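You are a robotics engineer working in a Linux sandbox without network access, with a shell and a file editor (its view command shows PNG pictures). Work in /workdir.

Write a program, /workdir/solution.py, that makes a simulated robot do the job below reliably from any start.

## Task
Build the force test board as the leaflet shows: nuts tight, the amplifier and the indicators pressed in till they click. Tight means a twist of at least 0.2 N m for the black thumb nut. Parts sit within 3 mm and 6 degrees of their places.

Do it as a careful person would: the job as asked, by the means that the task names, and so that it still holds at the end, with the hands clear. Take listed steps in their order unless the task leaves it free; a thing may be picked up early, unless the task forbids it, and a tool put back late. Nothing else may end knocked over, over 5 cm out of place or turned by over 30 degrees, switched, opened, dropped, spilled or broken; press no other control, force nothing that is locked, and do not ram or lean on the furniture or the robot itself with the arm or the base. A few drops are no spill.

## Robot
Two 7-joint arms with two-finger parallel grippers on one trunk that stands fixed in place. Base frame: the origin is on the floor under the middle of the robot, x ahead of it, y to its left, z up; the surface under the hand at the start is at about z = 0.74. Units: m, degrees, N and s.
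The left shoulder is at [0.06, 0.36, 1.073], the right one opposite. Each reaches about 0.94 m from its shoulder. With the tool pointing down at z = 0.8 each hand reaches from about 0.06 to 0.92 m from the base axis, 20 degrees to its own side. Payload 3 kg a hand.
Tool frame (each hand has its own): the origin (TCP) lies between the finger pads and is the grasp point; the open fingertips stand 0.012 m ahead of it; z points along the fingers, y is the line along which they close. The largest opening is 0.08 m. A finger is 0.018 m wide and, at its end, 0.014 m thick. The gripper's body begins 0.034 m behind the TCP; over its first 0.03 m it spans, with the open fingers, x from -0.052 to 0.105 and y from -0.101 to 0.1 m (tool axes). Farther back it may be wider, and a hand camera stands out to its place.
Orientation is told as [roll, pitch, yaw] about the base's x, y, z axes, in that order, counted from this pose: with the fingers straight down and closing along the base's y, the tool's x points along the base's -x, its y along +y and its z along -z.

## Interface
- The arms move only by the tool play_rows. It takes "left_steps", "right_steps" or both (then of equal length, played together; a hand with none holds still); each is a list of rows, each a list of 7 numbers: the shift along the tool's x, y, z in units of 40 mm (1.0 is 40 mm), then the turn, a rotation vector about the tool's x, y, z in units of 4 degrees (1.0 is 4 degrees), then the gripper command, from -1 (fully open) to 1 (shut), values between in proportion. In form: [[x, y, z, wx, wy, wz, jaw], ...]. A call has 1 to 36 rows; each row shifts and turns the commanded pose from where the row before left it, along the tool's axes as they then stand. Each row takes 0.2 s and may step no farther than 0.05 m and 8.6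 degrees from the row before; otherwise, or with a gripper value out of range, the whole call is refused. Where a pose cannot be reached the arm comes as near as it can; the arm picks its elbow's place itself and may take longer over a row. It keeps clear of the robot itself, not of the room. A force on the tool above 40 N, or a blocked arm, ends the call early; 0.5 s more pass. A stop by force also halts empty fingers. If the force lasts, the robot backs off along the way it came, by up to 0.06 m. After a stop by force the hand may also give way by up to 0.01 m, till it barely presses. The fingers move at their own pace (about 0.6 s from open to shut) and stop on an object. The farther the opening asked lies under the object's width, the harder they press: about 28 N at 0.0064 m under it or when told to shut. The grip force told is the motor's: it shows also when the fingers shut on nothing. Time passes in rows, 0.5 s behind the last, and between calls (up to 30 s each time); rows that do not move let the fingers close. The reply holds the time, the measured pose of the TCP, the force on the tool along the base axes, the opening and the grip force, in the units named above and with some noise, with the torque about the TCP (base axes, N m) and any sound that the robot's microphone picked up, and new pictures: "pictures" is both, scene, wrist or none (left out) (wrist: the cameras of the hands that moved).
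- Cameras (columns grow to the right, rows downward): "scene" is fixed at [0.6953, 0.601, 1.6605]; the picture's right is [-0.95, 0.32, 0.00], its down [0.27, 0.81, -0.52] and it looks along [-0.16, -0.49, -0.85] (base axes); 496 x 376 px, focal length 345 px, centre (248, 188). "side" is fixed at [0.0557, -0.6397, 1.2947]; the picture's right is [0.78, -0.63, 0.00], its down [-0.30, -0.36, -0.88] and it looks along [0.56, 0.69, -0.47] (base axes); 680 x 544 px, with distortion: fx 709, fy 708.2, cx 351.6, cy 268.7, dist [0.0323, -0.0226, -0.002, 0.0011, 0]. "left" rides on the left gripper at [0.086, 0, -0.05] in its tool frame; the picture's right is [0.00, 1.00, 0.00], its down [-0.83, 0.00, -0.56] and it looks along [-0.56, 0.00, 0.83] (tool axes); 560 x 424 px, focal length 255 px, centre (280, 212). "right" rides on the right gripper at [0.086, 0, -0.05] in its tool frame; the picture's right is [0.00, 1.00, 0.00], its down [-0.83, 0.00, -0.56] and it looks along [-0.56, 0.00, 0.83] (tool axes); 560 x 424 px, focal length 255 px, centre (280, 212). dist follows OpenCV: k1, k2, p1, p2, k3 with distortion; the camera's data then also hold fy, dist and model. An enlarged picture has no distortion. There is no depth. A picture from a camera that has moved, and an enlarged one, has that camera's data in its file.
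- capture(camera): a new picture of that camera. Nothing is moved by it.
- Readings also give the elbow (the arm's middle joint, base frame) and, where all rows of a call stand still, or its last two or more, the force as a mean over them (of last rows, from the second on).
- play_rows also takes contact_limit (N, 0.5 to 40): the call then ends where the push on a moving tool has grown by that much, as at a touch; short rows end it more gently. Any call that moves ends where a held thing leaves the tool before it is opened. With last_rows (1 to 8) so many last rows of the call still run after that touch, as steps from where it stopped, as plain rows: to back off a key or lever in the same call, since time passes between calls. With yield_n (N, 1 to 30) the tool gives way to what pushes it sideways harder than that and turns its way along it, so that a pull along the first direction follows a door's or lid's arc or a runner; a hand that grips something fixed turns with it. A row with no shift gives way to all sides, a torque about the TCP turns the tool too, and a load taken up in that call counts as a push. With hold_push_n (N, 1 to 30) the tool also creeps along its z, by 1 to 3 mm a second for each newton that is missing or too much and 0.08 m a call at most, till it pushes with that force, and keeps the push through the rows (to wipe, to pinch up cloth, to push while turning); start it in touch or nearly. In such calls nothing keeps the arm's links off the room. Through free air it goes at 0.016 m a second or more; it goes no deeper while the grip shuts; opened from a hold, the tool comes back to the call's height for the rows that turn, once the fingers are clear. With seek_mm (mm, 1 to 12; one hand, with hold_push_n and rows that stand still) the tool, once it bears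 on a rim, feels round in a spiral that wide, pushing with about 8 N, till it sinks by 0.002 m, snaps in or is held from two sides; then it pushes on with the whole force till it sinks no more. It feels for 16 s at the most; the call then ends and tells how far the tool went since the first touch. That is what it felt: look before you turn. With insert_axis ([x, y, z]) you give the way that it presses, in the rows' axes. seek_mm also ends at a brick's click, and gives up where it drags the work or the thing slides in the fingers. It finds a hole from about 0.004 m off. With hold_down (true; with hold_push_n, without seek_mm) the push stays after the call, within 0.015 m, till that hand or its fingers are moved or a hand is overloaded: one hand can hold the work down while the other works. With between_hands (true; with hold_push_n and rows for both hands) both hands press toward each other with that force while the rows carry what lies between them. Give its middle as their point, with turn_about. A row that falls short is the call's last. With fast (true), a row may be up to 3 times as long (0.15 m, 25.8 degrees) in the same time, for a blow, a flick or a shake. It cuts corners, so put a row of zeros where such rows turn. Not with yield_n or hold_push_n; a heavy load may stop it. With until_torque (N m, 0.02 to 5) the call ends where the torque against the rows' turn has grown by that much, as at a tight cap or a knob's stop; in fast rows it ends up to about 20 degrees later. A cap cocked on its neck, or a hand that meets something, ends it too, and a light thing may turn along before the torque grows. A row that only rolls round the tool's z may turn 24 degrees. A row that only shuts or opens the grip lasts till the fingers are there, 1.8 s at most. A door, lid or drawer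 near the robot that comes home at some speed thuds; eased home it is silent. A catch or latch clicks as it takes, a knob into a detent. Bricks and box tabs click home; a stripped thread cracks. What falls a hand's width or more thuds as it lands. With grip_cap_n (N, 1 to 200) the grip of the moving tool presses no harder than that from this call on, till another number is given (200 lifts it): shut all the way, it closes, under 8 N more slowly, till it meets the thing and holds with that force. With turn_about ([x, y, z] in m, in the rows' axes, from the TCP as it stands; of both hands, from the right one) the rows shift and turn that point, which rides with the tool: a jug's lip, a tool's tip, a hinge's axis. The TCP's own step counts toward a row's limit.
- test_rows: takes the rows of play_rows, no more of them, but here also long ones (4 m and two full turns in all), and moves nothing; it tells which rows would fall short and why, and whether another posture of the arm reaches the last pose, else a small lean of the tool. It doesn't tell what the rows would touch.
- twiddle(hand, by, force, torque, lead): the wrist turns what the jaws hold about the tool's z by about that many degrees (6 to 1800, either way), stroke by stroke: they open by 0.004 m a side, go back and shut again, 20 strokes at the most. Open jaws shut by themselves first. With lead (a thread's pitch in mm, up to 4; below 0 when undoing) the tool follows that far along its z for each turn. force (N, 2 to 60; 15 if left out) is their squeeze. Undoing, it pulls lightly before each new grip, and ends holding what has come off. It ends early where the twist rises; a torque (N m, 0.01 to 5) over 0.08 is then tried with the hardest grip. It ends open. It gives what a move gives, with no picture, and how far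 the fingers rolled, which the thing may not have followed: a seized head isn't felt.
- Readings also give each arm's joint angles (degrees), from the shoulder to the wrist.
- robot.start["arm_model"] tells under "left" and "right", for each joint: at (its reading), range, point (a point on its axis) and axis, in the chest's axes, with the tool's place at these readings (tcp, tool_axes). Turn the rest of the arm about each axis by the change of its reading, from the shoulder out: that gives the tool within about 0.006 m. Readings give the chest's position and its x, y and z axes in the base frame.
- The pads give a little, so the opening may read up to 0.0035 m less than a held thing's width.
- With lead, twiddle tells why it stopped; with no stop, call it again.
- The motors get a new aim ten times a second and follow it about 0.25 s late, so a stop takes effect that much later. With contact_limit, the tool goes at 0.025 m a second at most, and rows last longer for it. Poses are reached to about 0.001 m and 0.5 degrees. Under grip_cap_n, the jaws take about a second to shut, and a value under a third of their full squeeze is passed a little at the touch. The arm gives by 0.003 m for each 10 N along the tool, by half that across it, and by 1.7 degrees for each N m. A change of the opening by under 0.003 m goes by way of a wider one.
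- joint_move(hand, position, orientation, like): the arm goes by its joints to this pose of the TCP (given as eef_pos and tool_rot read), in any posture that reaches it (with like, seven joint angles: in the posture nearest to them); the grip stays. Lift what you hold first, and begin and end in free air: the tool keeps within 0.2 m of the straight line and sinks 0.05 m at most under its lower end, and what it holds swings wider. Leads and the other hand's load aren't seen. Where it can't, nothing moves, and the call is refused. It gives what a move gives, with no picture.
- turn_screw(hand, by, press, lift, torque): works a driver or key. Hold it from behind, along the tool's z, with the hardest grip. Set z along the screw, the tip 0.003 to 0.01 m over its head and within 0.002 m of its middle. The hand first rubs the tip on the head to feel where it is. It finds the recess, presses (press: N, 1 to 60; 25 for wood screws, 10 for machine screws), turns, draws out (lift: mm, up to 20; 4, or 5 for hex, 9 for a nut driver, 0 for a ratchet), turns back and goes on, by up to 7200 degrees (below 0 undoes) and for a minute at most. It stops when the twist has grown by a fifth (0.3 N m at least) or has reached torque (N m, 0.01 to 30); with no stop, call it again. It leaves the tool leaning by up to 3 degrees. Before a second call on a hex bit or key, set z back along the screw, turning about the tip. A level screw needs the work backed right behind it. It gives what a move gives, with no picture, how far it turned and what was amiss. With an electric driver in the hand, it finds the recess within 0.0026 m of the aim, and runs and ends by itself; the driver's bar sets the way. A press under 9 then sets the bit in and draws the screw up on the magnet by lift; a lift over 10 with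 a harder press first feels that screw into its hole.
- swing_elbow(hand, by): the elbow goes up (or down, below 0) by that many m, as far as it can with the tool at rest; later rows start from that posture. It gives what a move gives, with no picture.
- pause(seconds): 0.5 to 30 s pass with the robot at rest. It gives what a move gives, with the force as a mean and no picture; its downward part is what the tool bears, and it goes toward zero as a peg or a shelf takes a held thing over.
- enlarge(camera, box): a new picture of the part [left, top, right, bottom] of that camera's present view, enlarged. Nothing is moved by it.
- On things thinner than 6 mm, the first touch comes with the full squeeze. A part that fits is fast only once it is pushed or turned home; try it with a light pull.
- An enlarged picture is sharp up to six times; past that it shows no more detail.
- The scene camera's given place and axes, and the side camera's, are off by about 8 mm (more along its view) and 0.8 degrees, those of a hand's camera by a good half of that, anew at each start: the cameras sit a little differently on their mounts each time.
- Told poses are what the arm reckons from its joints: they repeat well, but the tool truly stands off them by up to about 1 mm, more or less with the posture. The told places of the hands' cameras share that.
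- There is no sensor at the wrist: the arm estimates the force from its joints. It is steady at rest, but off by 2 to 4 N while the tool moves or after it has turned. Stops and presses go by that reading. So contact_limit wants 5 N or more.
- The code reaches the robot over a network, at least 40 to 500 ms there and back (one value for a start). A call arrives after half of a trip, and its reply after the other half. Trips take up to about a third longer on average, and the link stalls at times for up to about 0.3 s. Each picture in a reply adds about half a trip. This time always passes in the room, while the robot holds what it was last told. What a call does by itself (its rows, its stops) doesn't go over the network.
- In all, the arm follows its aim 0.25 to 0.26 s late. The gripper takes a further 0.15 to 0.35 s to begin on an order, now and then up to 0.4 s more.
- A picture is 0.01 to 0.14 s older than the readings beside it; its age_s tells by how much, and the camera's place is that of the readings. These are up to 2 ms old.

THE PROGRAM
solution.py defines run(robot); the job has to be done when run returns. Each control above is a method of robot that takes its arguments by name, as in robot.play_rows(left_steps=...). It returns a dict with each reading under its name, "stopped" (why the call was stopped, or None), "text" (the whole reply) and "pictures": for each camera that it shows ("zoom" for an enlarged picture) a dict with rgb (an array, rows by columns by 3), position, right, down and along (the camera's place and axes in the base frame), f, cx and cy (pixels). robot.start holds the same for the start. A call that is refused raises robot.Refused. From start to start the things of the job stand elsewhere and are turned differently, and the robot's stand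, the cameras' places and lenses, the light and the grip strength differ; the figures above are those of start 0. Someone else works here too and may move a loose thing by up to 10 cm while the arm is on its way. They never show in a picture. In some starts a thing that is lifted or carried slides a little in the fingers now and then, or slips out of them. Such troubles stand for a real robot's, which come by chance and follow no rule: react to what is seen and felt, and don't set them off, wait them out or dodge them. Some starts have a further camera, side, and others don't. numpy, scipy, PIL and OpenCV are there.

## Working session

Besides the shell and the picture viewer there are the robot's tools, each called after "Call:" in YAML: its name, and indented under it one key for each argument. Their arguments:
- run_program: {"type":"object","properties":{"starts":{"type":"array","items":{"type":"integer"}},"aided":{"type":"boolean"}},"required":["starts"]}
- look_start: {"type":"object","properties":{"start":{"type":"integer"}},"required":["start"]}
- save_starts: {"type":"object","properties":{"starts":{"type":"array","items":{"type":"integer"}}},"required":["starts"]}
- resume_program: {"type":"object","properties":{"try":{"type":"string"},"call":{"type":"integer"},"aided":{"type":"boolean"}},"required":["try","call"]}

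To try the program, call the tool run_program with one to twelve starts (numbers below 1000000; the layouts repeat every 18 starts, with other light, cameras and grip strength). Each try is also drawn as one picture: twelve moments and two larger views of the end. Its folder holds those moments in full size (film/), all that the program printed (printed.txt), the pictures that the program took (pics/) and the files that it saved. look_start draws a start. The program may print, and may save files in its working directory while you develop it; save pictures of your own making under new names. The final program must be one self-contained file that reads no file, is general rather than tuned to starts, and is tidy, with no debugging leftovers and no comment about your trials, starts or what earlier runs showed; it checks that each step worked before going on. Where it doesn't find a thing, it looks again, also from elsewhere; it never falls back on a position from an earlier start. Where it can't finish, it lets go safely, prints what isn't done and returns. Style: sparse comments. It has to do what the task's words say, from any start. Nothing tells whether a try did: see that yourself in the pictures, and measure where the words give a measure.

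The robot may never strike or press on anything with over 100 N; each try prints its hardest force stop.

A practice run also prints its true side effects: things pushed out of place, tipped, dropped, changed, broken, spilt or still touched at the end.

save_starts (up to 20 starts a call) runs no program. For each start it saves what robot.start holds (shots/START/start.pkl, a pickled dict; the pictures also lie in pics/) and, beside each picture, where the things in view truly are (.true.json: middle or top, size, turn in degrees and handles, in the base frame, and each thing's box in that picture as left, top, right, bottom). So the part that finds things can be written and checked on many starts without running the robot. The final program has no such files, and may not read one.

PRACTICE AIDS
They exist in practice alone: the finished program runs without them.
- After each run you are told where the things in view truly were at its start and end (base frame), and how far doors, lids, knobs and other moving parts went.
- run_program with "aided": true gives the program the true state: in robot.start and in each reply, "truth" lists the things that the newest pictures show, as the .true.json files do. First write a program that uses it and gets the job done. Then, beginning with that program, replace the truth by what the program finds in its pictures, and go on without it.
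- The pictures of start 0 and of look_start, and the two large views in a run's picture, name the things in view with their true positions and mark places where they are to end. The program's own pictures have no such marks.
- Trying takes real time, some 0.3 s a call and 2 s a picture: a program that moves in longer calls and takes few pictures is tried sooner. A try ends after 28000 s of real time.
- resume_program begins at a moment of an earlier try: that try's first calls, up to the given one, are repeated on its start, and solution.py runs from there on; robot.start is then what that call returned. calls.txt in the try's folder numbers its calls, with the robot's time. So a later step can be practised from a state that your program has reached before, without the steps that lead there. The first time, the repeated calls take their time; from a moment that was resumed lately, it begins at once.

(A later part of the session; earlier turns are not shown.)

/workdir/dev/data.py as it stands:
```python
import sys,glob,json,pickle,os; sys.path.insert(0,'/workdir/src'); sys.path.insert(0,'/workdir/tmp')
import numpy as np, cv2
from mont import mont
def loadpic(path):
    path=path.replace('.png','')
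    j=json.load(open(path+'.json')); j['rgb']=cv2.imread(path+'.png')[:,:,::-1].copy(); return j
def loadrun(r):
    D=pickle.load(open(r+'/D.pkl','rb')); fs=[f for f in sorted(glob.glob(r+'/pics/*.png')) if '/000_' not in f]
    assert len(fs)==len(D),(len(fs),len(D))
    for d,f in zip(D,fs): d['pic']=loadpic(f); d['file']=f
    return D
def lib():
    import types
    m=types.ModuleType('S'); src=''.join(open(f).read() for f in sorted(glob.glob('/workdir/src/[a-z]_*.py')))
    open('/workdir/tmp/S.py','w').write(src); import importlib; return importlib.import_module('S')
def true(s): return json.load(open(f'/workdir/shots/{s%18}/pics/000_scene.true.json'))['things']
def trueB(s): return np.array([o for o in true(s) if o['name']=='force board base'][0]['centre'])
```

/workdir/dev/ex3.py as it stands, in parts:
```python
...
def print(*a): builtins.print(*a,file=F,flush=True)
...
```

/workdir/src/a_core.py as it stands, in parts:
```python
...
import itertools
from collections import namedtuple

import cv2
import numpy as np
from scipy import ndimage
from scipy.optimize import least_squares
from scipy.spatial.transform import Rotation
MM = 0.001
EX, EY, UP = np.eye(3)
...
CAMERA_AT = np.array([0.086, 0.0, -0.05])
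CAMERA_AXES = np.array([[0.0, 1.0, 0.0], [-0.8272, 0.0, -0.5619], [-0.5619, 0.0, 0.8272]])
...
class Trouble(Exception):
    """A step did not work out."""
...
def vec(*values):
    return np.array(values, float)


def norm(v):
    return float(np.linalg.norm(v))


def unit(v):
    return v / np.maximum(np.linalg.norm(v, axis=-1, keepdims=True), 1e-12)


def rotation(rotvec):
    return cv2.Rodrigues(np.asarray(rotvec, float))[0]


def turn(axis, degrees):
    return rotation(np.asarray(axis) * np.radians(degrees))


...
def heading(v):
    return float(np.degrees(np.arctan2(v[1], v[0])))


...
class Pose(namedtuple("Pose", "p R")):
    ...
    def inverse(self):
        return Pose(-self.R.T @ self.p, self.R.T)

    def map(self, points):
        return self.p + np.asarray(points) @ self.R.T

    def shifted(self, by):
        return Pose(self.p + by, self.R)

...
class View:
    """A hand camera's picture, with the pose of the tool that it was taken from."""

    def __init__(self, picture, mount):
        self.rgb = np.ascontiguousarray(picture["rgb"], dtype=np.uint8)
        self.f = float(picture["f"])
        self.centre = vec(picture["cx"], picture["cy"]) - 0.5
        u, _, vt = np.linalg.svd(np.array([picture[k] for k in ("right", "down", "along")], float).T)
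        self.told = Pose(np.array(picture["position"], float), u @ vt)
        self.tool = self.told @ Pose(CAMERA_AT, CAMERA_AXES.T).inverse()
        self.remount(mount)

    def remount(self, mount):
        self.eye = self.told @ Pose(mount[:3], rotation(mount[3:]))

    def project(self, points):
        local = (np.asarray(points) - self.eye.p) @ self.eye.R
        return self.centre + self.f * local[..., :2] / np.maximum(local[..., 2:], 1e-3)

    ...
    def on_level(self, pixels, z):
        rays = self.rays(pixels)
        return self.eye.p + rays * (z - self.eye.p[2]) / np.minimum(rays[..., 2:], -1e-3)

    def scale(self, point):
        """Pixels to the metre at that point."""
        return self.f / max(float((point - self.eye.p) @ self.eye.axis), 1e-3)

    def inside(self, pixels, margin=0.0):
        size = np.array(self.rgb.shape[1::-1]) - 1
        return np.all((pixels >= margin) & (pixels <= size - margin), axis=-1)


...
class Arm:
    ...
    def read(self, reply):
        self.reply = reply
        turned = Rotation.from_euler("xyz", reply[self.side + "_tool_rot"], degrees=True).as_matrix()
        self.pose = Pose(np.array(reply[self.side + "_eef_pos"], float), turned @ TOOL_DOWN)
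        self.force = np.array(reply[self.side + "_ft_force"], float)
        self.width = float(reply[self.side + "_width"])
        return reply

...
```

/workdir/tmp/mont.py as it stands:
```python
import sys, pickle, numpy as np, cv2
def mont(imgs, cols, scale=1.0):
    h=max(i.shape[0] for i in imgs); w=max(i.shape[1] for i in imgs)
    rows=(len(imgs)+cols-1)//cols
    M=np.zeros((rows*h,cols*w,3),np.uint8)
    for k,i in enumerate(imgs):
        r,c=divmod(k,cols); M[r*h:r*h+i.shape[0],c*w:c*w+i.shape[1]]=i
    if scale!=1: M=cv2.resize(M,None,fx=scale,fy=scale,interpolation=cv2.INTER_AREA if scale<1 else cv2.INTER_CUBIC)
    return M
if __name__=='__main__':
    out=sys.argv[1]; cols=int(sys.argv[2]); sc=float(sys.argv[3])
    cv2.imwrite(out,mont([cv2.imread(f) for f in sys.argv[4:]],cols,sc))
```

View /workdir/tmp/m.png

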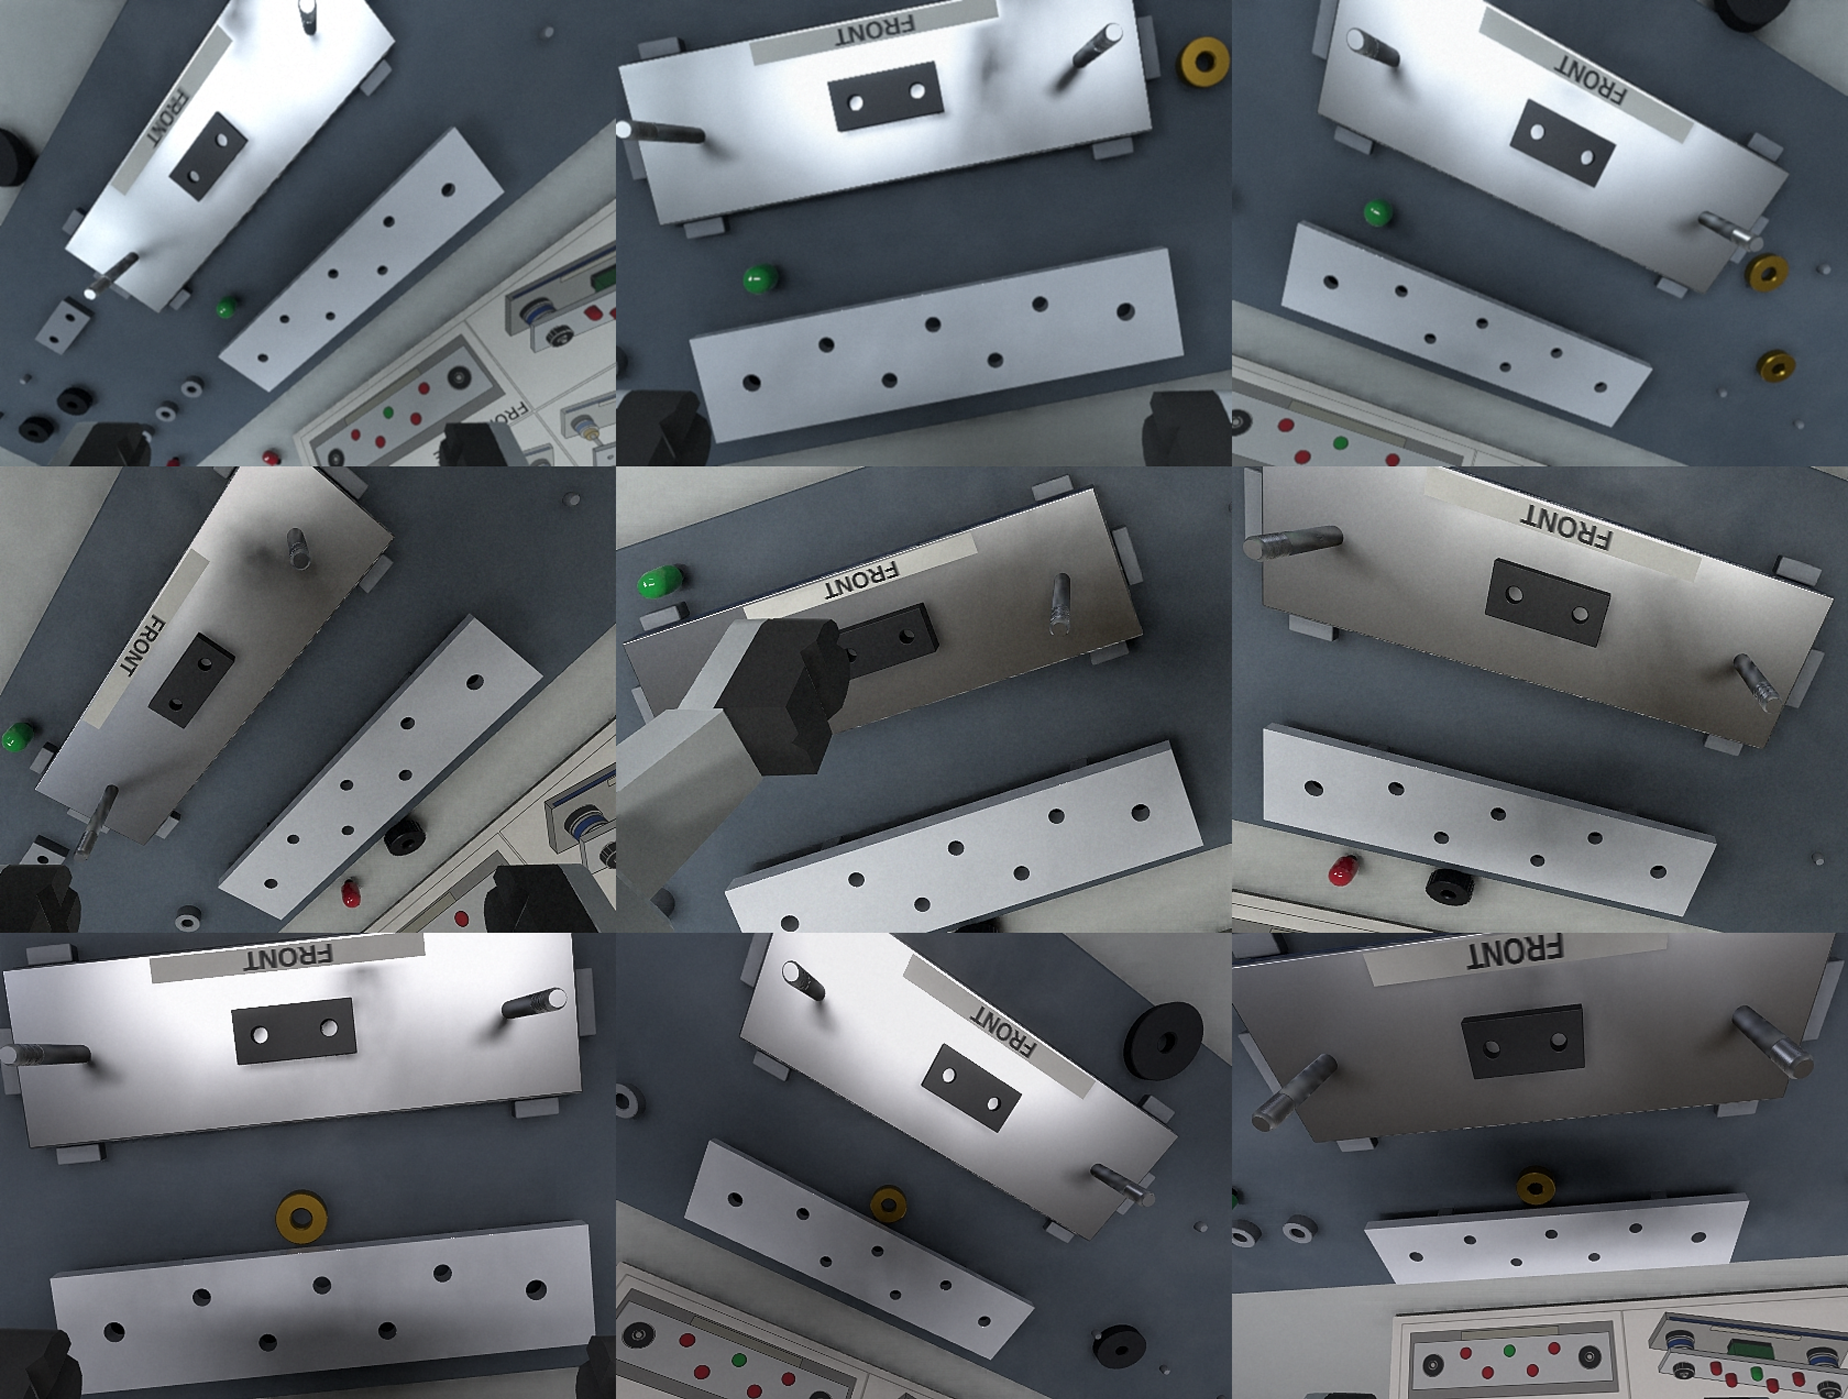

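```bash
cd /workdir && cat > src/b_shapes.py <<'EOF'


# ---------------------------------------------------------------- shapes (given in mm)

def spokes(count, shift=0.0):
    a = (np.arange(count) + shift) * 2 * np.pi / count
    return np.stack([np.cos(a), np.sin(a), 0 * a], 1)


def rim(radius, z, face, at=(0, 0), hole=False, count=None):
    """A round edge of a flat face that looks up (1) or down (-1); with face 0, a line round a barrel."""
    out = spokes(count or int(12 + radius))
    flat = 0 * out + face * UP if face else out
    return out * radius + vec(*at, z), np.cross(UP, out), flat, flat if hole else out


def barrel(radius, heights, at=(0, 0), count=20):
    points = np.concatenate([spokes(count) * radius + vec(*at, z) for z in heights])
    before, after = (np.tile(spokes(count, shift), (len(heights), 1)) for shift in (-0.5, 0.5))
    return points, 0 * points, before, after


def dome(radius, z, count=20):
    def normals(lift, shift):
        return np.concatenate([spokes(count, shift) * np.cos(a) + UP * np.sin(a)
                               for a in np.radians(np.arange(5) * 18 + 9 + lift)])
    points = np.tile(normals(0, 0) * radius + z * UP, (2, 1))
    return (points, 0 * points, np.concatenate([normals(0, -0.5), normals(-9, 0)]),
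            np.concatenate([normals(0, 0.5), normals(9, 0)]))


def block(half, z=0.0, spacing=5.0, top_only=False):
    rows = []
    for k, a, b in itertools.product(range(3), (-1, 1), (-1, 1)):
        along, u, v = np.roll(np.eye(3), -k, 0)
        if top_only and (a * u + b * v)[2] <= 0:
            continue
        count = max(1, int(2 * half[k] / spacing))
        for t in (np.arange(count) + 0.5) * 2 / count - 1:
            rows.append(((t * along + a * u + b * v) * half + z * UP, along, a * u, b * v))
    return tuple(np.array(column) for column in zip(*rows))


def washer(radius, half, bore):
    return (rim(radius, half, 1), rim(radius, -half, -1), barrel(radius, (-half / 2, half / 2)),
            rim(bore, half, 1, hole=True), rim(bore, -half, -1, hole=True))


class Shape:
    """Short pieces of a thing's edges, each between two faces; plates hide what lies behind them."""

    def __init__(self, *groups, plates=()):
        points, self.along, self.before, self.after = (np.concatenate(column) for column in zip(*groups))
        self.points = points * MM
        self.smooth = ~self.along.any(1)
        self.bulge = unit(self.before + self.after) * self.smooth[:, None]
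        self.plates = [(z * MM, vec(x, y) * MM, power) for z, x, y, power in plates]

    def visible(self, eyes):
        a, b = (eyes @ n.T > (n * self.points).sum(1) for n in (self.before, self.after))
        which, piece = np.nonzero(np.where(self.smooth, a != b, a | b))
        for z, half, power in self.plates:
            point = self.points[piece]
            sight = eyes[which] - point
            t = (z - point[:, 2]) / (sight[:, 2] + 1e-12)
            hit = (point[:, :2] + t[:, None] * sight[:, :2]) / half
            free = (t < 1e-4) | ((hit ** power).sum(1) > 1)
            which, piece = which[free], piece[free]
        return which, piece


STUDS = [(0, -95), (0, 95)]
LAMP_HOLES = [(-12, 0), (-12, 54), (12, 27), (12, -27), (-12, -54)]
PINS = [(0, -15), (0, 15)]

PANEL_SHAPE = Shape(block((27.5, 120, 4), spacing=8, top_only=True),
                    *(rim(4.6, 4, 1, at, hole=True) for at in STUDS),
                    *(rim(4.05, 4, 1, at, hole=True) for at in LAMP_HOLES))
BASE_SHAPE = Shape(block((40, 125, 1), -1, spacing=10, top_only=True),
                   block((12, 26, 4), 4, spacing=4, top_only=True),
                   *(rim(3.4, 8, 1, at, hole=True, count=10) for at in PINS),
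                   *(barrel(4, range(8, 60, 6), at) for at in STUDS))
DAMPER_SHAPE = Shape(*washer(19, 5, 4.6))
CELL_SHAPE = Shape(*washer(17, 8, 4.6), rim(17, 4, 0), rim(17, -4, 0))
SPACER_SHAPE = Shape(*washer(12, 4.5, 4.6))
NUT_SHAPE = Shape(rim(13.5, 7, 1), rim(13.5, -3, -1), barrel(13.5, (-0.5, 4.5)), rim(4.2, 7, 1, hole=True),
                  rim(8, -7, -1), barrel(8, [-5]), rim(4.2, -7, -1, hole=True), plates=[(-3, 13.5, 13.5, 2)])
LAMP_SHAPE = Shape(dome(7, 4), barrel(7, (-3, -1, 1, 3)), rim(7, -4, -1), barrel(3.8, (-9.5, -7.5, -5.5)),
                   rim(3.8, -11, -1, count=10), plates=[(-4, 7, 7, 2)])
AMPLIFIER_SHAPE = Shape(block((15, 26, 9), spacing=4), *(barrel(3, (-14.5, -12.5, -10.5), at) for at in PINS),
                        *(rim(3, -16, -1, at, count=8) for at in PINS), plates=[(-9, 15, 26, 20)])
EOF
cat > src/c_fit.py <<'EOF'


# ---------------------------------------------------------------- fitting shapes to the edges in pictures

class Edges:
    """The sharp edges of a picture, looked up by place and direction."""
    BINS = 8

    def __init__(self, rgb):
        r, g, b = cv2.split(np.log(rgb.astype(np.float32) + 30))
        xx = xy = yy = 0
        for channel, blur in (((r + g + b) / 3, 1.0), (0.8 * (r - g), 1.4), (0.6 * (b - (r + g) / 2), 1.4)):
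            channel = cv2.GaussianBlur(channel, (0, 0), blur)
            gx, gy = (cv2.Scharr(channel, cv2.CV_32F, *d, scale=1 / 32) for d in ((1, 0), (0, 1)))
            xx, xy, yy = xx + gx * gx, xy + gx * gy, yy + gy * gy
        size = np.sqrt((xx + yy) / 2 + np.hypot((xx - yy) / 2, xy))
        way = 0.5 * np.arctan2(2 * xy, xx - yy)
        floor = max(2.6 * float(np.median(size)), 0.006)
        gx, gy = (np.int16(np.minimum(size / floor, 300) * 100 * f(way)) for f in (np.cos, np.sin))
        found = cv2.Canny(gx, gy, 100, 180, L2gradient=True)
        _, labels, stats, _ = cv2.connectedComponentsWithStats(found)
        rows, columns = np.nonzero((found > 0) & (stats[:, cv2.CC_STAT_AREA] >= 8)[labels])
        way, peak = way[rows, columns], size[rows, columns]
        self.pixels = np.zeros((len(rows) + 1, 2))
        self.strength = np.append(np.minimum(1, peak / (2.5 * floor)), 0)
        if len(rows):
            pixels, across = np.stack([columns, rows], 1), np.stack([np.cos(way), np.sin(way)], 1)
            low, high = (ndimage.map_coordinates(size, (pixels + s * across).T[::-1], order=1) for s in (-1, 1))
            offset = np.clip(0.5 * (high - low) / np.maximum(2 * peak - low - high, 1e-6), -0.7, 0.7)
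            self.pixels[:-1] = pixels + offset[:, None] * across
        self.nearest = np.full((self.BINS, *size.shape), -1, np.int32)
        for k in range(self.BINS):
            chosen = np.flatnonzero(np.cos(2 * (way - k * np.pi / self.BINS)) > 0.7)
            if len(chosen):
                blank = np.ones(size.shape, np.uint8)
                blank[rows[chosen], columns[chosen]] = 0
                _, label = cv2.distanceTransformWithLabels(blank, cv2.DIST_L2, 5, labelType=cv2.DIST_LABEL_PIXEL)
                self.nearest[k] = chosen[label - 1]

    def match(self, pixels, across):
        k = np.rint(np.arctan2(across[:, 1], across[:, 0]) * self.BINS / np.pi).astype(int) % self.BINS
        index = self.nearest[k, np.rint(pixels[:, 1]).astype(int), np.rint(pixels[:, 0]).astype(int)]
        return self.pixels[index], self.strength[index]


Matches = namedtuple("Matches", "which piece lever normal seen miss gap weight strength")


def matches(shape, view, p, R):
    """For each visible piece of the shape at each of the poses, the nearest like edge in the picture."""
    which, piece = shape.visible(np.einsum("nji,nj->ni", R, view.eye.p - p))
    to_eye = (view.eye.R.T @ R)[which]
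    lever = np.einsum("nij,nj->ni", to_eye, shape.points[piece])
    point = lever + ((p - view.eye.p) @ view.eye.R)[which]
    pixels = view.centre + view.f * point[:, :2] / np.maximum(point[:, 2:], 1e-3)
    keep = view.inside(pixels, 2)
    which, piece, to_eye, lever, point, pixels = (a[keep] for a in (which, piece, to_eye, lever, point, pixels))
    smooth, sight = shape.smooth[piece], unit(point)
    way = np.einsum("nij,nj->ni", to_eye, (shape.along + shape.bulge)[piece])
    normal = np.where(smooth[:, None], way - sight * (way * sight).sum(1, keepdims=True), np.cross(sight, way))
    weight = np.linalg.norm(normal, axis=1)
    normal = unit(normal)
    seen, strength = view.edges.match(pixels, normal)
    gap = (seen - pixels) * point[:, 2:] / view.f
    return Matches(which, piece, lever, normal, seen, (gap * normal[:, :2]).sum(1),
                   np.maximum(np.hypot(*gap.T) - 0.7 * point[:, 2] / view.f, 0), weight, strength)


def stiffness(shift, spin, frame=np.eye(3)):
    """How firmly a fit keeps to its first pose, from the leeway (mm, degrees) along the frame's axes."""
    leeway = np.concatenate([np.broadcast_to(shift, 3) * MM, np.radians(np.broadcast_to(spin, 3))])
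    axes = np.kron(np.eye(2), frame)
    return axes @ np.diag(leeway ** -2.0) @ axes.T


Fit = namedtuple("Fit", "pose score")


def fit(shape, views, poses, firm, reach=5.0, fine=0.35):
    """Pulls each first pose onto the edges that lie within reach (mm); gives the best fits first."""
    p, R = np.array([q.p for q in poses]), np.array([q.R for q in poses])
    first_p, first_R = p, R
    widths = np.concatenate([np.geomspace(reach, fine, 9), [fine] * 4]) * MM
    for step, width in enumerate(widths):
        count = len(p)
        normal, pull = np.zeros((count, 6, 6)), np.zeros((count, 6))
        support, total = np.zeros(count), np.full(count, 1e-9)
        for view in views:
            m = matches(shape, view, p, R)
            weight = m.weight * m.strength / (1 + (m.gap / width) ** 2) ** 2
            rows = np.hstack([m.normal @ view.eye.R.T, np.cross(m.lever, m.normal) @ view.eye.R.T])
            gather = sparse.csr_matrix((weight, (m.which, np.arange(len(weight)))), (count, len(weight)))
            normal += (gather @ (rows[:, :, None] * rows[:, None]).reshape(-1, 36)).reshape(-1, 6, 6)
            pull += gather @ (rows * m.miss[:, None])
            support += np.bincount(m.which, weight, count)
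            total += np.bincount(m.which, m.weight, count)
        strayed = np.hstack([p - first_p, Rotation.from_matrix(R @ first_R.transpose(0, 2, 1)).as_rotvec()])
        score = support / total
        if step == len(widths) - 1:
            return [Fit(Pose(p[k], R[k]), float(score[k])) for k in np.argsort(-score)]
        noise = (2 * width) ** 2
        change = np.linalg.solve(normal / noise + firm + stiffness(width / MM * 2, 20),
                                 (pull / noise - strayed @ firm)[..., None])[..., 0]
        p, R = p + change[:, :3], Rotation.from_rotvec(change[:, 3:]).as_matrix() @ R
        if step >= 2:
            keep = np.argsort(-score)[:max(12, int(0.55 * count))]
            p, R, first_p, first_R = p[keep], R[keep], first_p[keep], first_R[keep]


# ---------------------------------------------------------------- finding the panel, truing a camera

def find_panel(view, top):
    """The panel, known by its pattern of seven holes, if it lies flat with its top near that height."""
    grey = cv2.GaussianBlur(np.log(view.rgb.mean(2, dtype=np.float32) + 20), (0, 0), 0.8)
    disc = cv2.getStructuringElement(cv2.MORPH_ELLIPSE, (19, 19))
    dark = cv2.morphologyEx(grey, cv2.MORPH_BLACKHAT, disc)
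    _, _, stats, centres = cv2.connectedComponentsWithStats(np.uint8(dark > 0.35))
    spots = view.on_level(centres[1:], top)
    sizes = np.sqrt(stats[1:, cv2.CC_STAT_AREA]) / [view.scale(spot) for spot in spots]
    spots = spots[(sizes > 3 * MM) & (sizes < 12 * MM)]
    pattern = np.array([(*at, 0) for at in STUDS + LAMP_HOLES]) * MM
    span = norm(pattern[1] - pattern[0])
    best = None
    for a, b in itertools.permutations(spots, 2):
        if abs(norm(b - a) / span - 1) < 0.06:
            pose = Pose((a + b) / 2, turn(UP, heading(b - a) - 90))
            misses = np.linalg.norm(pose.map(pattern * norm(b - a) / span)[:, None] - spots, axis=2).min(1)
            if misses.max() < 3.5 * MM and (best is None or misses.sum() < best[0]):
                best = misses.sum(), pose.shifted(-4 * MM * UP)
    return best and best[1]


def calibrate(views, panel):
    """The camera's true seat on the hand and the panel's pose that make all the views agree."""
    pairs = []
    for view in views:
        tries = [panel.shifted(6 * MM * way) for way in (*spokes(6), 0 * UP)]
        best = fit(PANEL_SHAPE, [view], tries, stiffness(20, 2), fine=0.6)[0]
        if best.score > 0.45:
            m = matches(PANEL_SHAPE, view, best.pose.p[None], best.pose.R[None])
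            good = (m.gap < MM) & (m.strength > 0)
            pairs.append((view, PANEL_SHAPE.points[m.piece[good]], m.seen[good], unit(m.normal[good, :2])))
    if len(pairs) < 3:
        raise Trouble("the panel shows in too few views")

    def panel_at(x):
        return Pose(panel.p + x[6:9], rotation(x[9] * UP) @ panel.R)

    def misses(x):
        rows = [0.1 * x[:6] / vec(*[5 * MM] * 3, *[0.01] * 3)]
        for view, points, seen, across in pairs:
            view.remount(x[:6])
            rows.append(((view.project(panel_at(x).map(points)) - seen) * across).sum(1) / view.scale(panel.p) / MM)
        return np.concatenate(rows)

    x = least_squares(misses, np.zeros(10), loss="soft_l1", f_scale=0.3, x_scale=MM).x
    return x[:6], panel_at(x), float(np.median(np.abs(misses(x))))
EOF
python - <<'EOF'
s=open('/workdir/src/a_core.py').read()
s=s.replace("from scipy import ndimage\n","from scipy import ndimage, sparse\n").replace("from collections import namedtuple\n","from collections import namedtuple\nfrom functools import cached_property\n")
s=s.replace("        self.tool = self.told @ Pose(CAMERA_AT, CAMERA_AXES.T).inverse()\n","")
s=s.replace('"""A hand camera\'s picture, with the pose of the tool that it was taken from."""','"""A hand camera\'s picture; mount corrects the pose that the robot tells for the camera."""')
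s=s.replace("    def project(self, points):\n        local","    @cached_property\n    def edges(self):\n        return Edges(self.rgb)\n\n    def project(self, points):\n        local")
open('/workdir/src/a_core.py','w').write(s)
EOF
cat >> dev/data.py <<'EOF'
def draw(S,view,shape,pose,im=None,edges=False):
    if im is None:
        im=view.rgb[:,:,::-1].copy()
        if edges:
            im=np.uint8(255*(im/255.)**0.6)
            for (x,y),s in zip(view.edges.pixels,view.edges.strength): im[int(round(y))%im.shape[0],int(round(x))%im.shape[1]]=(255*s,255*s,0)
    m=S.matches(shape,view,pose.p[None],pose.R[None]); px=view.project(pose.map(shape.points[m.piece]))
    for p,g in zip(px,m.gap): cv2.circle(im,tuple(np.int32(p*16)),30,(0,255,0) if g<0.0005 else (0,0,255),-1,cv2.LINE_AA,4)
    return im
EOF
cat > dev/t_cal.py <<'EOF'
import sys,time; sys.path.insert(0,'/workdir/dev')
from data import *
S=lib(); np.set_printoptions(precision=2,suppress=True,linewidth=200)
out={}; ims=[]
for s in range(18,24):
    D=loadrun(f'/workdir/runs/007_start{s}'); B=trueB(s)
    for side in('left','right'):
        t=time.time()
        first=[S.find_panel(S.View(d['pic'],np.zeros(6)),0.77) for d in D if d['side']==side and d['tag'] in('first','survey')]
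        V=[S.View(d['pic'],np.zeros(6)) for d in D if d['side']==side and d['tag']=='cal']
        P=[f for f in first if f][0]
        m,P2,res=S.calibrate(V,P)
        for v in V: v.remount(m)
        b=S.fit(S.BASE_SHAPE,V,[P2@S.Pose(S.vec(-0.125,0,-0.004),np.eye(3))],S.stiffness(10,(0.05,0.05,3)),fine=0.6)[0]
        print(s,side,[int(bool(f)) for f in first],'mount',m[:3]*1e3,np.degrees(m[3:]),'res %.2f'%res,'panel',(P2.p-[B[0]+.125,B[1],.766])*1e3,'%.2f'%S.heading(P2.R[:,0]),'base',(b.pose.p-[B[0],B[1],.762])*1e3,'%.2f s%.2f'%(S.heading(b.pose.R[:,0]),b.score),'%.1fs'%(time.time()-t))
        out[s,side]=m
        if s in(18,20,23): im=draw(S,V[1],S.BASE_SHAPE,b.pose,edges=True); ims.append(draw(S,V[1],S.PANEL_SHAPE,P2,im))
pickle.dump(out,open('/workdir/tmp/mounts.pkl','wb')); cv2.imwrite('/workdir/tmp/m.png',mont(ims,3,1.15))
EOF
python dev/t_cal.py
```

```text
Traceback (most recent call last):
  File "/workdir/dev/t_cal.py", line 11, in <module>
    P=[f for f in first if f][0]
      ~~~~~~~~~~~~~~~~~~~~~~~^^^
IndexError: list index out of range
```

View /workdir/tmp/m.png

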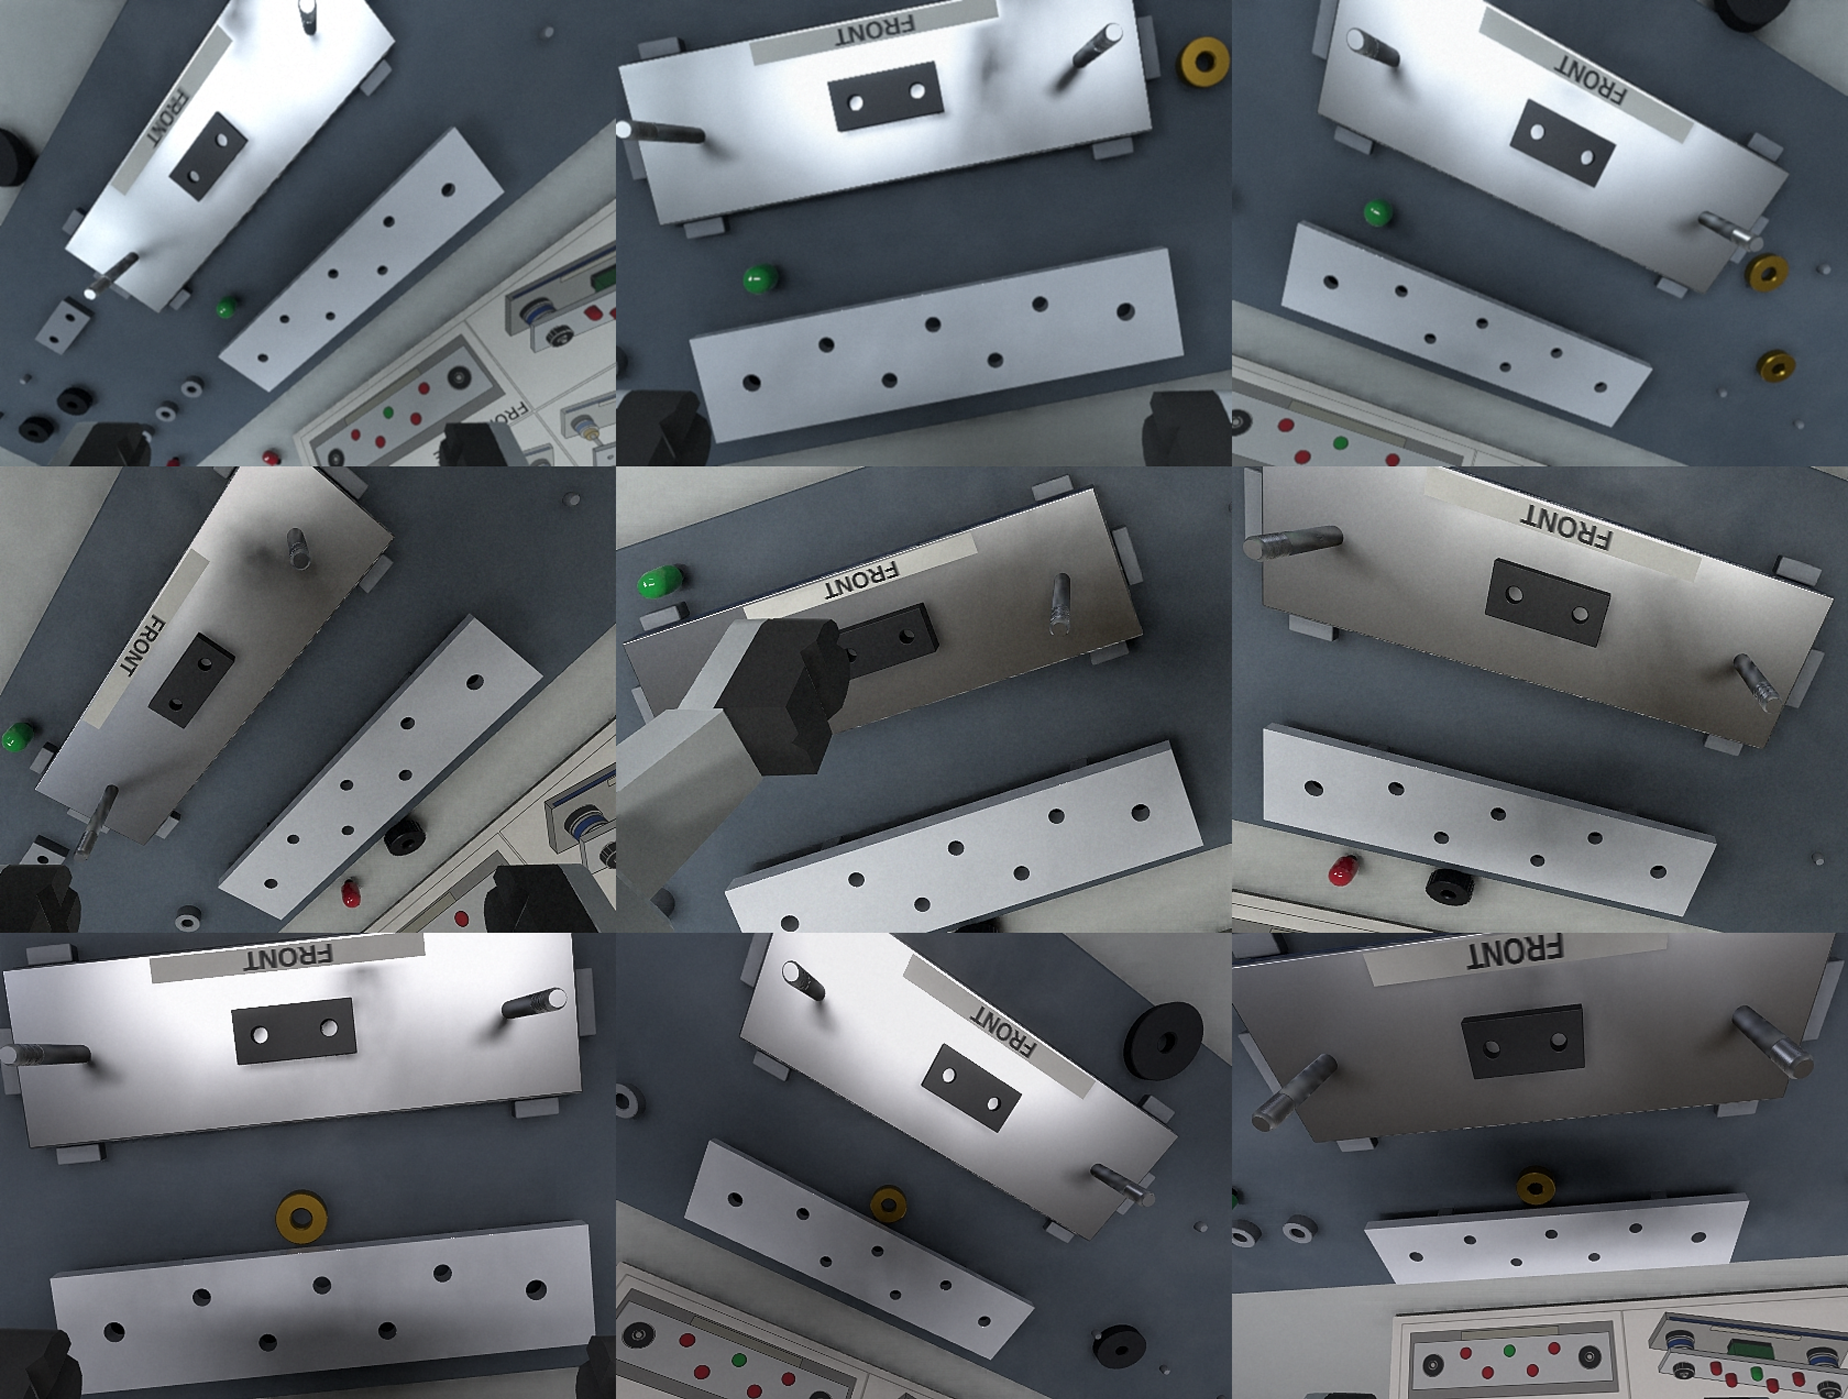

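```bash
cd /workdir && cat > tmp/t.py <<'EOF'
import sys; sys.path.insert(0,'/workdir/dev')
from data import *
S=lib(); ims=[]
for s in range(18,24):
    D=loadrun(f'/workdir/runs/007_start{s}')
    print(s,[(d['tag'][0],int(bool(S.find_panel(S.View(d['pic'],np.zeros(6)),0.77)))) for d in D if d['tag']!='part'])
    if s in(18,23): ims+=[d['pic']['rgb'][:,:,::-1] for d in D if d['tag'] in('first','survey')][:5:2]
cv2.imwrite('/workdir/tmp/m.png',mont(ims,3,1.1))
EOF
python tmp/t.py
```

```text
18 [('f', 0), ('f', 0), ('c', 1), ('c', 1), ('c', 1), ('c', 1), ('s', 0), ('s', 0), ('c', 1), ('c', 1), ('c', 1), ('c', 1), ('s', 0), ('s', 0)]
19 [('f', 0), ('f', 0), ('c', 1), ('c', 1), ('c', 1), ('c', 1), ('s', 1), ('s', 0), ('c', 1), ('c', 1), ('c', 1), ('c', 1), ('s', 0), ('s', 0)]
20 [('f', 0), ('f', 0), ('c', 1), ('c', 1), ('c', 1), ('c', 1), ('s', 0), ('s', 0), ('c', 1), ('c', 1), ('c', 1), ('c', 1), ('s', 0), ('s', 0)]
21 [('f', 0), ('f', 0), ('c', 1), ('c', 1), ('c', 1), ('c', 1), ('s', 0), ('s', 0), ('c', 1), ('c', 1), ('c', 1), ('c', 1), ('s', 0), ('s', 0)]
22 [('f', 0), ('f', 0), ('c', 1), ('c', 1), ('c', 1), ('c', 1), ('s', 1), ('s', 0), ('c', 1), ('c', 1), ('c', 1), ('c', 1), ('s', 0), ('s', 0)]
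23 [('f', 1), ('f', 0), ('c', 1), ('c', 1), ('c', 1), ('c', 1), ('s', 1), ('s', 0), ('c', 1), ('c', 0), ('c', 1), ('c', 1), ('s', 0), ('s', 0)]
```

View /workdir/tmp/m.png

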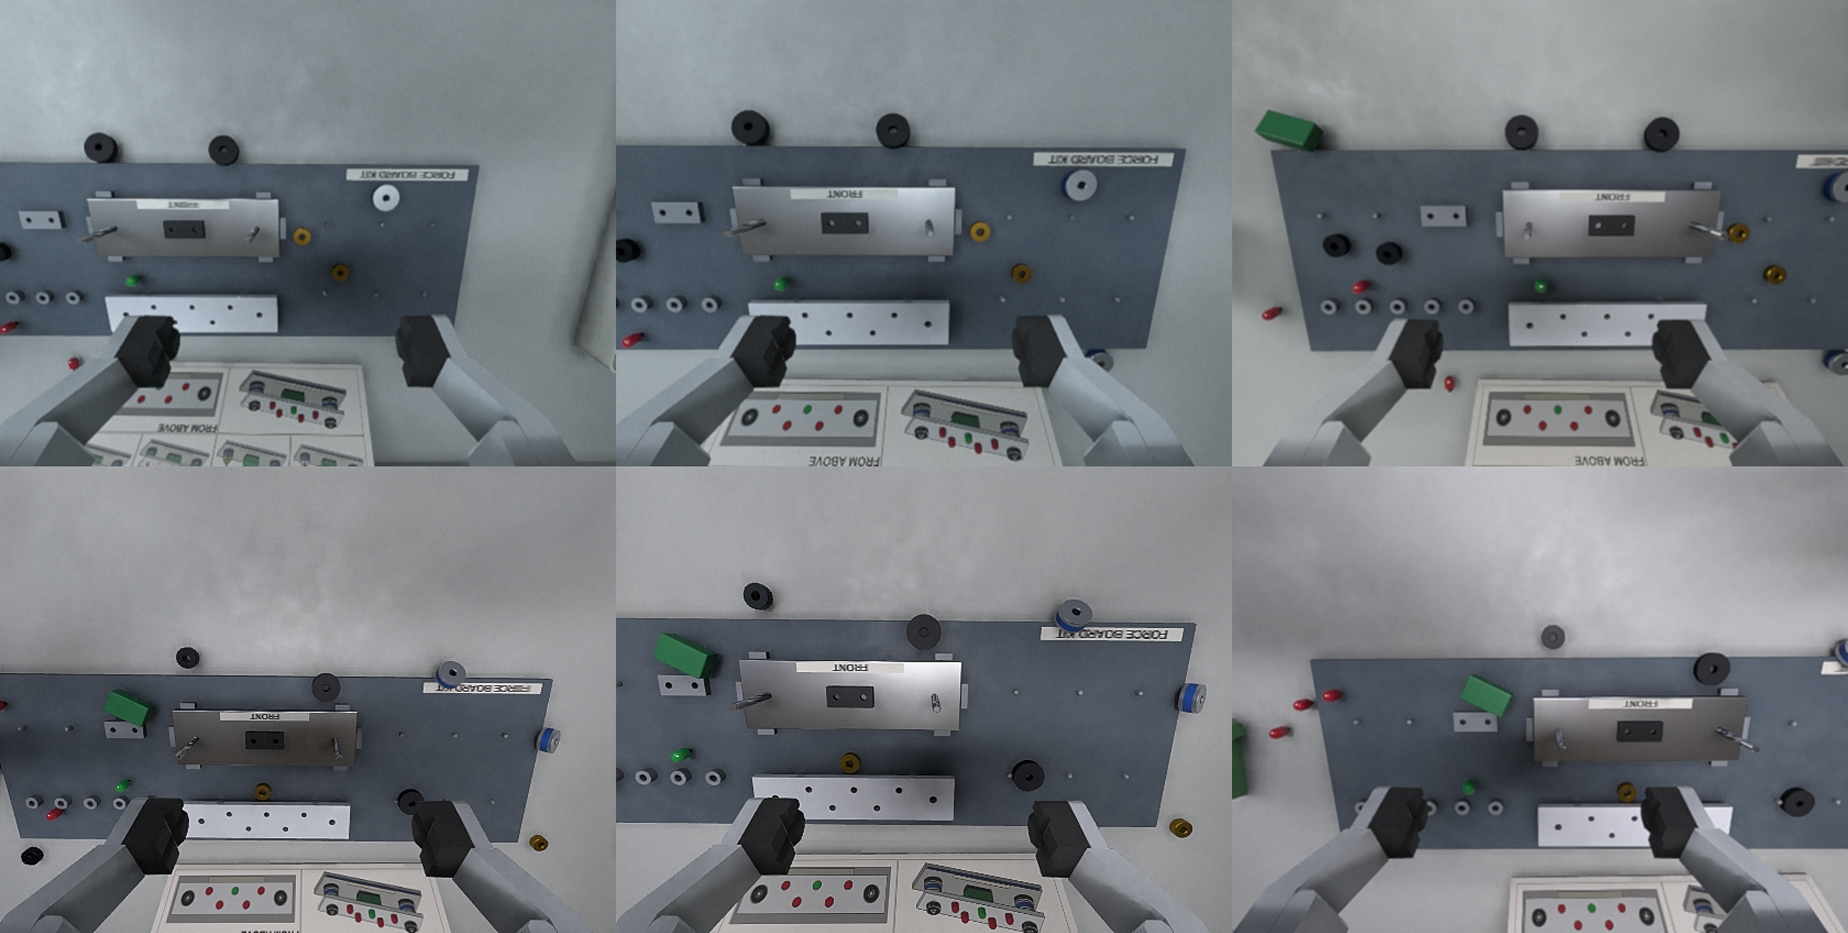

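```bash
cd /workdir && sed -i "s/d\['tag'\] in('first','survey')\]/d['tag'] in('cal',)]/" dev/t_cal.py && python dev/t_cal.py
```

```text
18 left [1, 1, 1, 1] mount [ 8.01  2.51 -0.31] [-0.47  0.14 -0.03] res 0.41 panel [0.66 0.02 0.91] -0.10 base [ 1.25  0.47 -0.98] -0.17 s0.83 0.4s
18 right [1, 1, 1, 1] mount [-5.03 -0.02 -4.38] [-0.27  0.38 -0.1 ] res 0.42 panel [1.34 0.09 0.14] 0.09 base [ 1.83 -0.1  -1.95] 0.11 s0.78 0.3s
19 left [1, 1, 1, 1] mount [ 1.42 -0.12  9.72] [ 0.13 -0.24  0.41] res 0.37 panel [-0.47 -0.76  1.16] -0.29 base [-0.16 -0.31 -1.33] -0.26 s0.81 0.3s
19 right [1, 1, 1, 1] mount [-1.2  -0.82  8.43] [ 0.18 -0.25  0.35] res 0.08 panel [-1.33 -0.63 -0.96] -0.01 base [-1.08 -0.19 -2.36] -0.02 s0.80 0.3s
20 left [1, 1, 1, 1] mount [-0.96  7.8   3.56] [ 0.23  0.61 -0.18] res 0.08 panel [-0.12  0.39 -0.94] 0.08 base [ 0.19 -0.07 -2.04] 0.03 s0.78 0.3s
20 right [1, 1, 1, 1] mount [-0.65  5.32  1.64] [-0.04  0.15  0.5 ] res 0.22 panel [-1.78 -0.45 -0.52] -0.12 base [-1.66 -0.25 -2.92] -0.12 s0.82 0.3s
21 left [1, 1, 1, 1] mount [7.09 0.57 3.81] [ 0.19  0.29 -0.26] res 0.14 panel [0.12 0.81 0.51] -0.14 base [ 0.28  0.8  -1.08] -0.12 s0.84 0.3s
21 right [1, 1, 1, 1] mount [1.03 0.4  1.41] [-0.91 -0.06  0.49] res 0.26 panel [ 2.09  1.39 -0.34] -0.14 base [ 2.25  1.61 -1.88] -0.04 s0.79 0.3s
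22 left [1, 1, 1, 1] mount [ 0.49 -2.35 -1.39] [-0.17 -0.4  -0.07] res 0.46 panel [-0.67  0.89 -0.1 ] -0.06 base [ 0.09  1.02 -3.4 ] -0.06 s0.75 0.3s
22 right [1, 1, 1, 1] mount [1.98 2.12 1.07] [-0.18  0.05 -0.28] res 0.10 panel [ 2.85 -0.37  0.75] 0.02 base [ 3.03 -0.23 -0.7 ] 0.07 s0.79 0.3s
23 left [1, 1, 1, 1] mount [ 2.11 -1.38  2.09] [ 0.55  0.09 -0.63] res 0.10 panel [-0.49  0.03  0.64] 0.01 base [-0.32 -0.07 -1.05] 0.01 s0.79 0.3s
23 right [1, 0, 1, 1] mount [ 5.14  3.18 -3.84] [ 0.91 -0.68  0.36] res 0.31 panel [-1.27  1.3  -1.53] -0.58 base [-0.6   3.04 -1.69] -0.60 s0.65 0.3s
```

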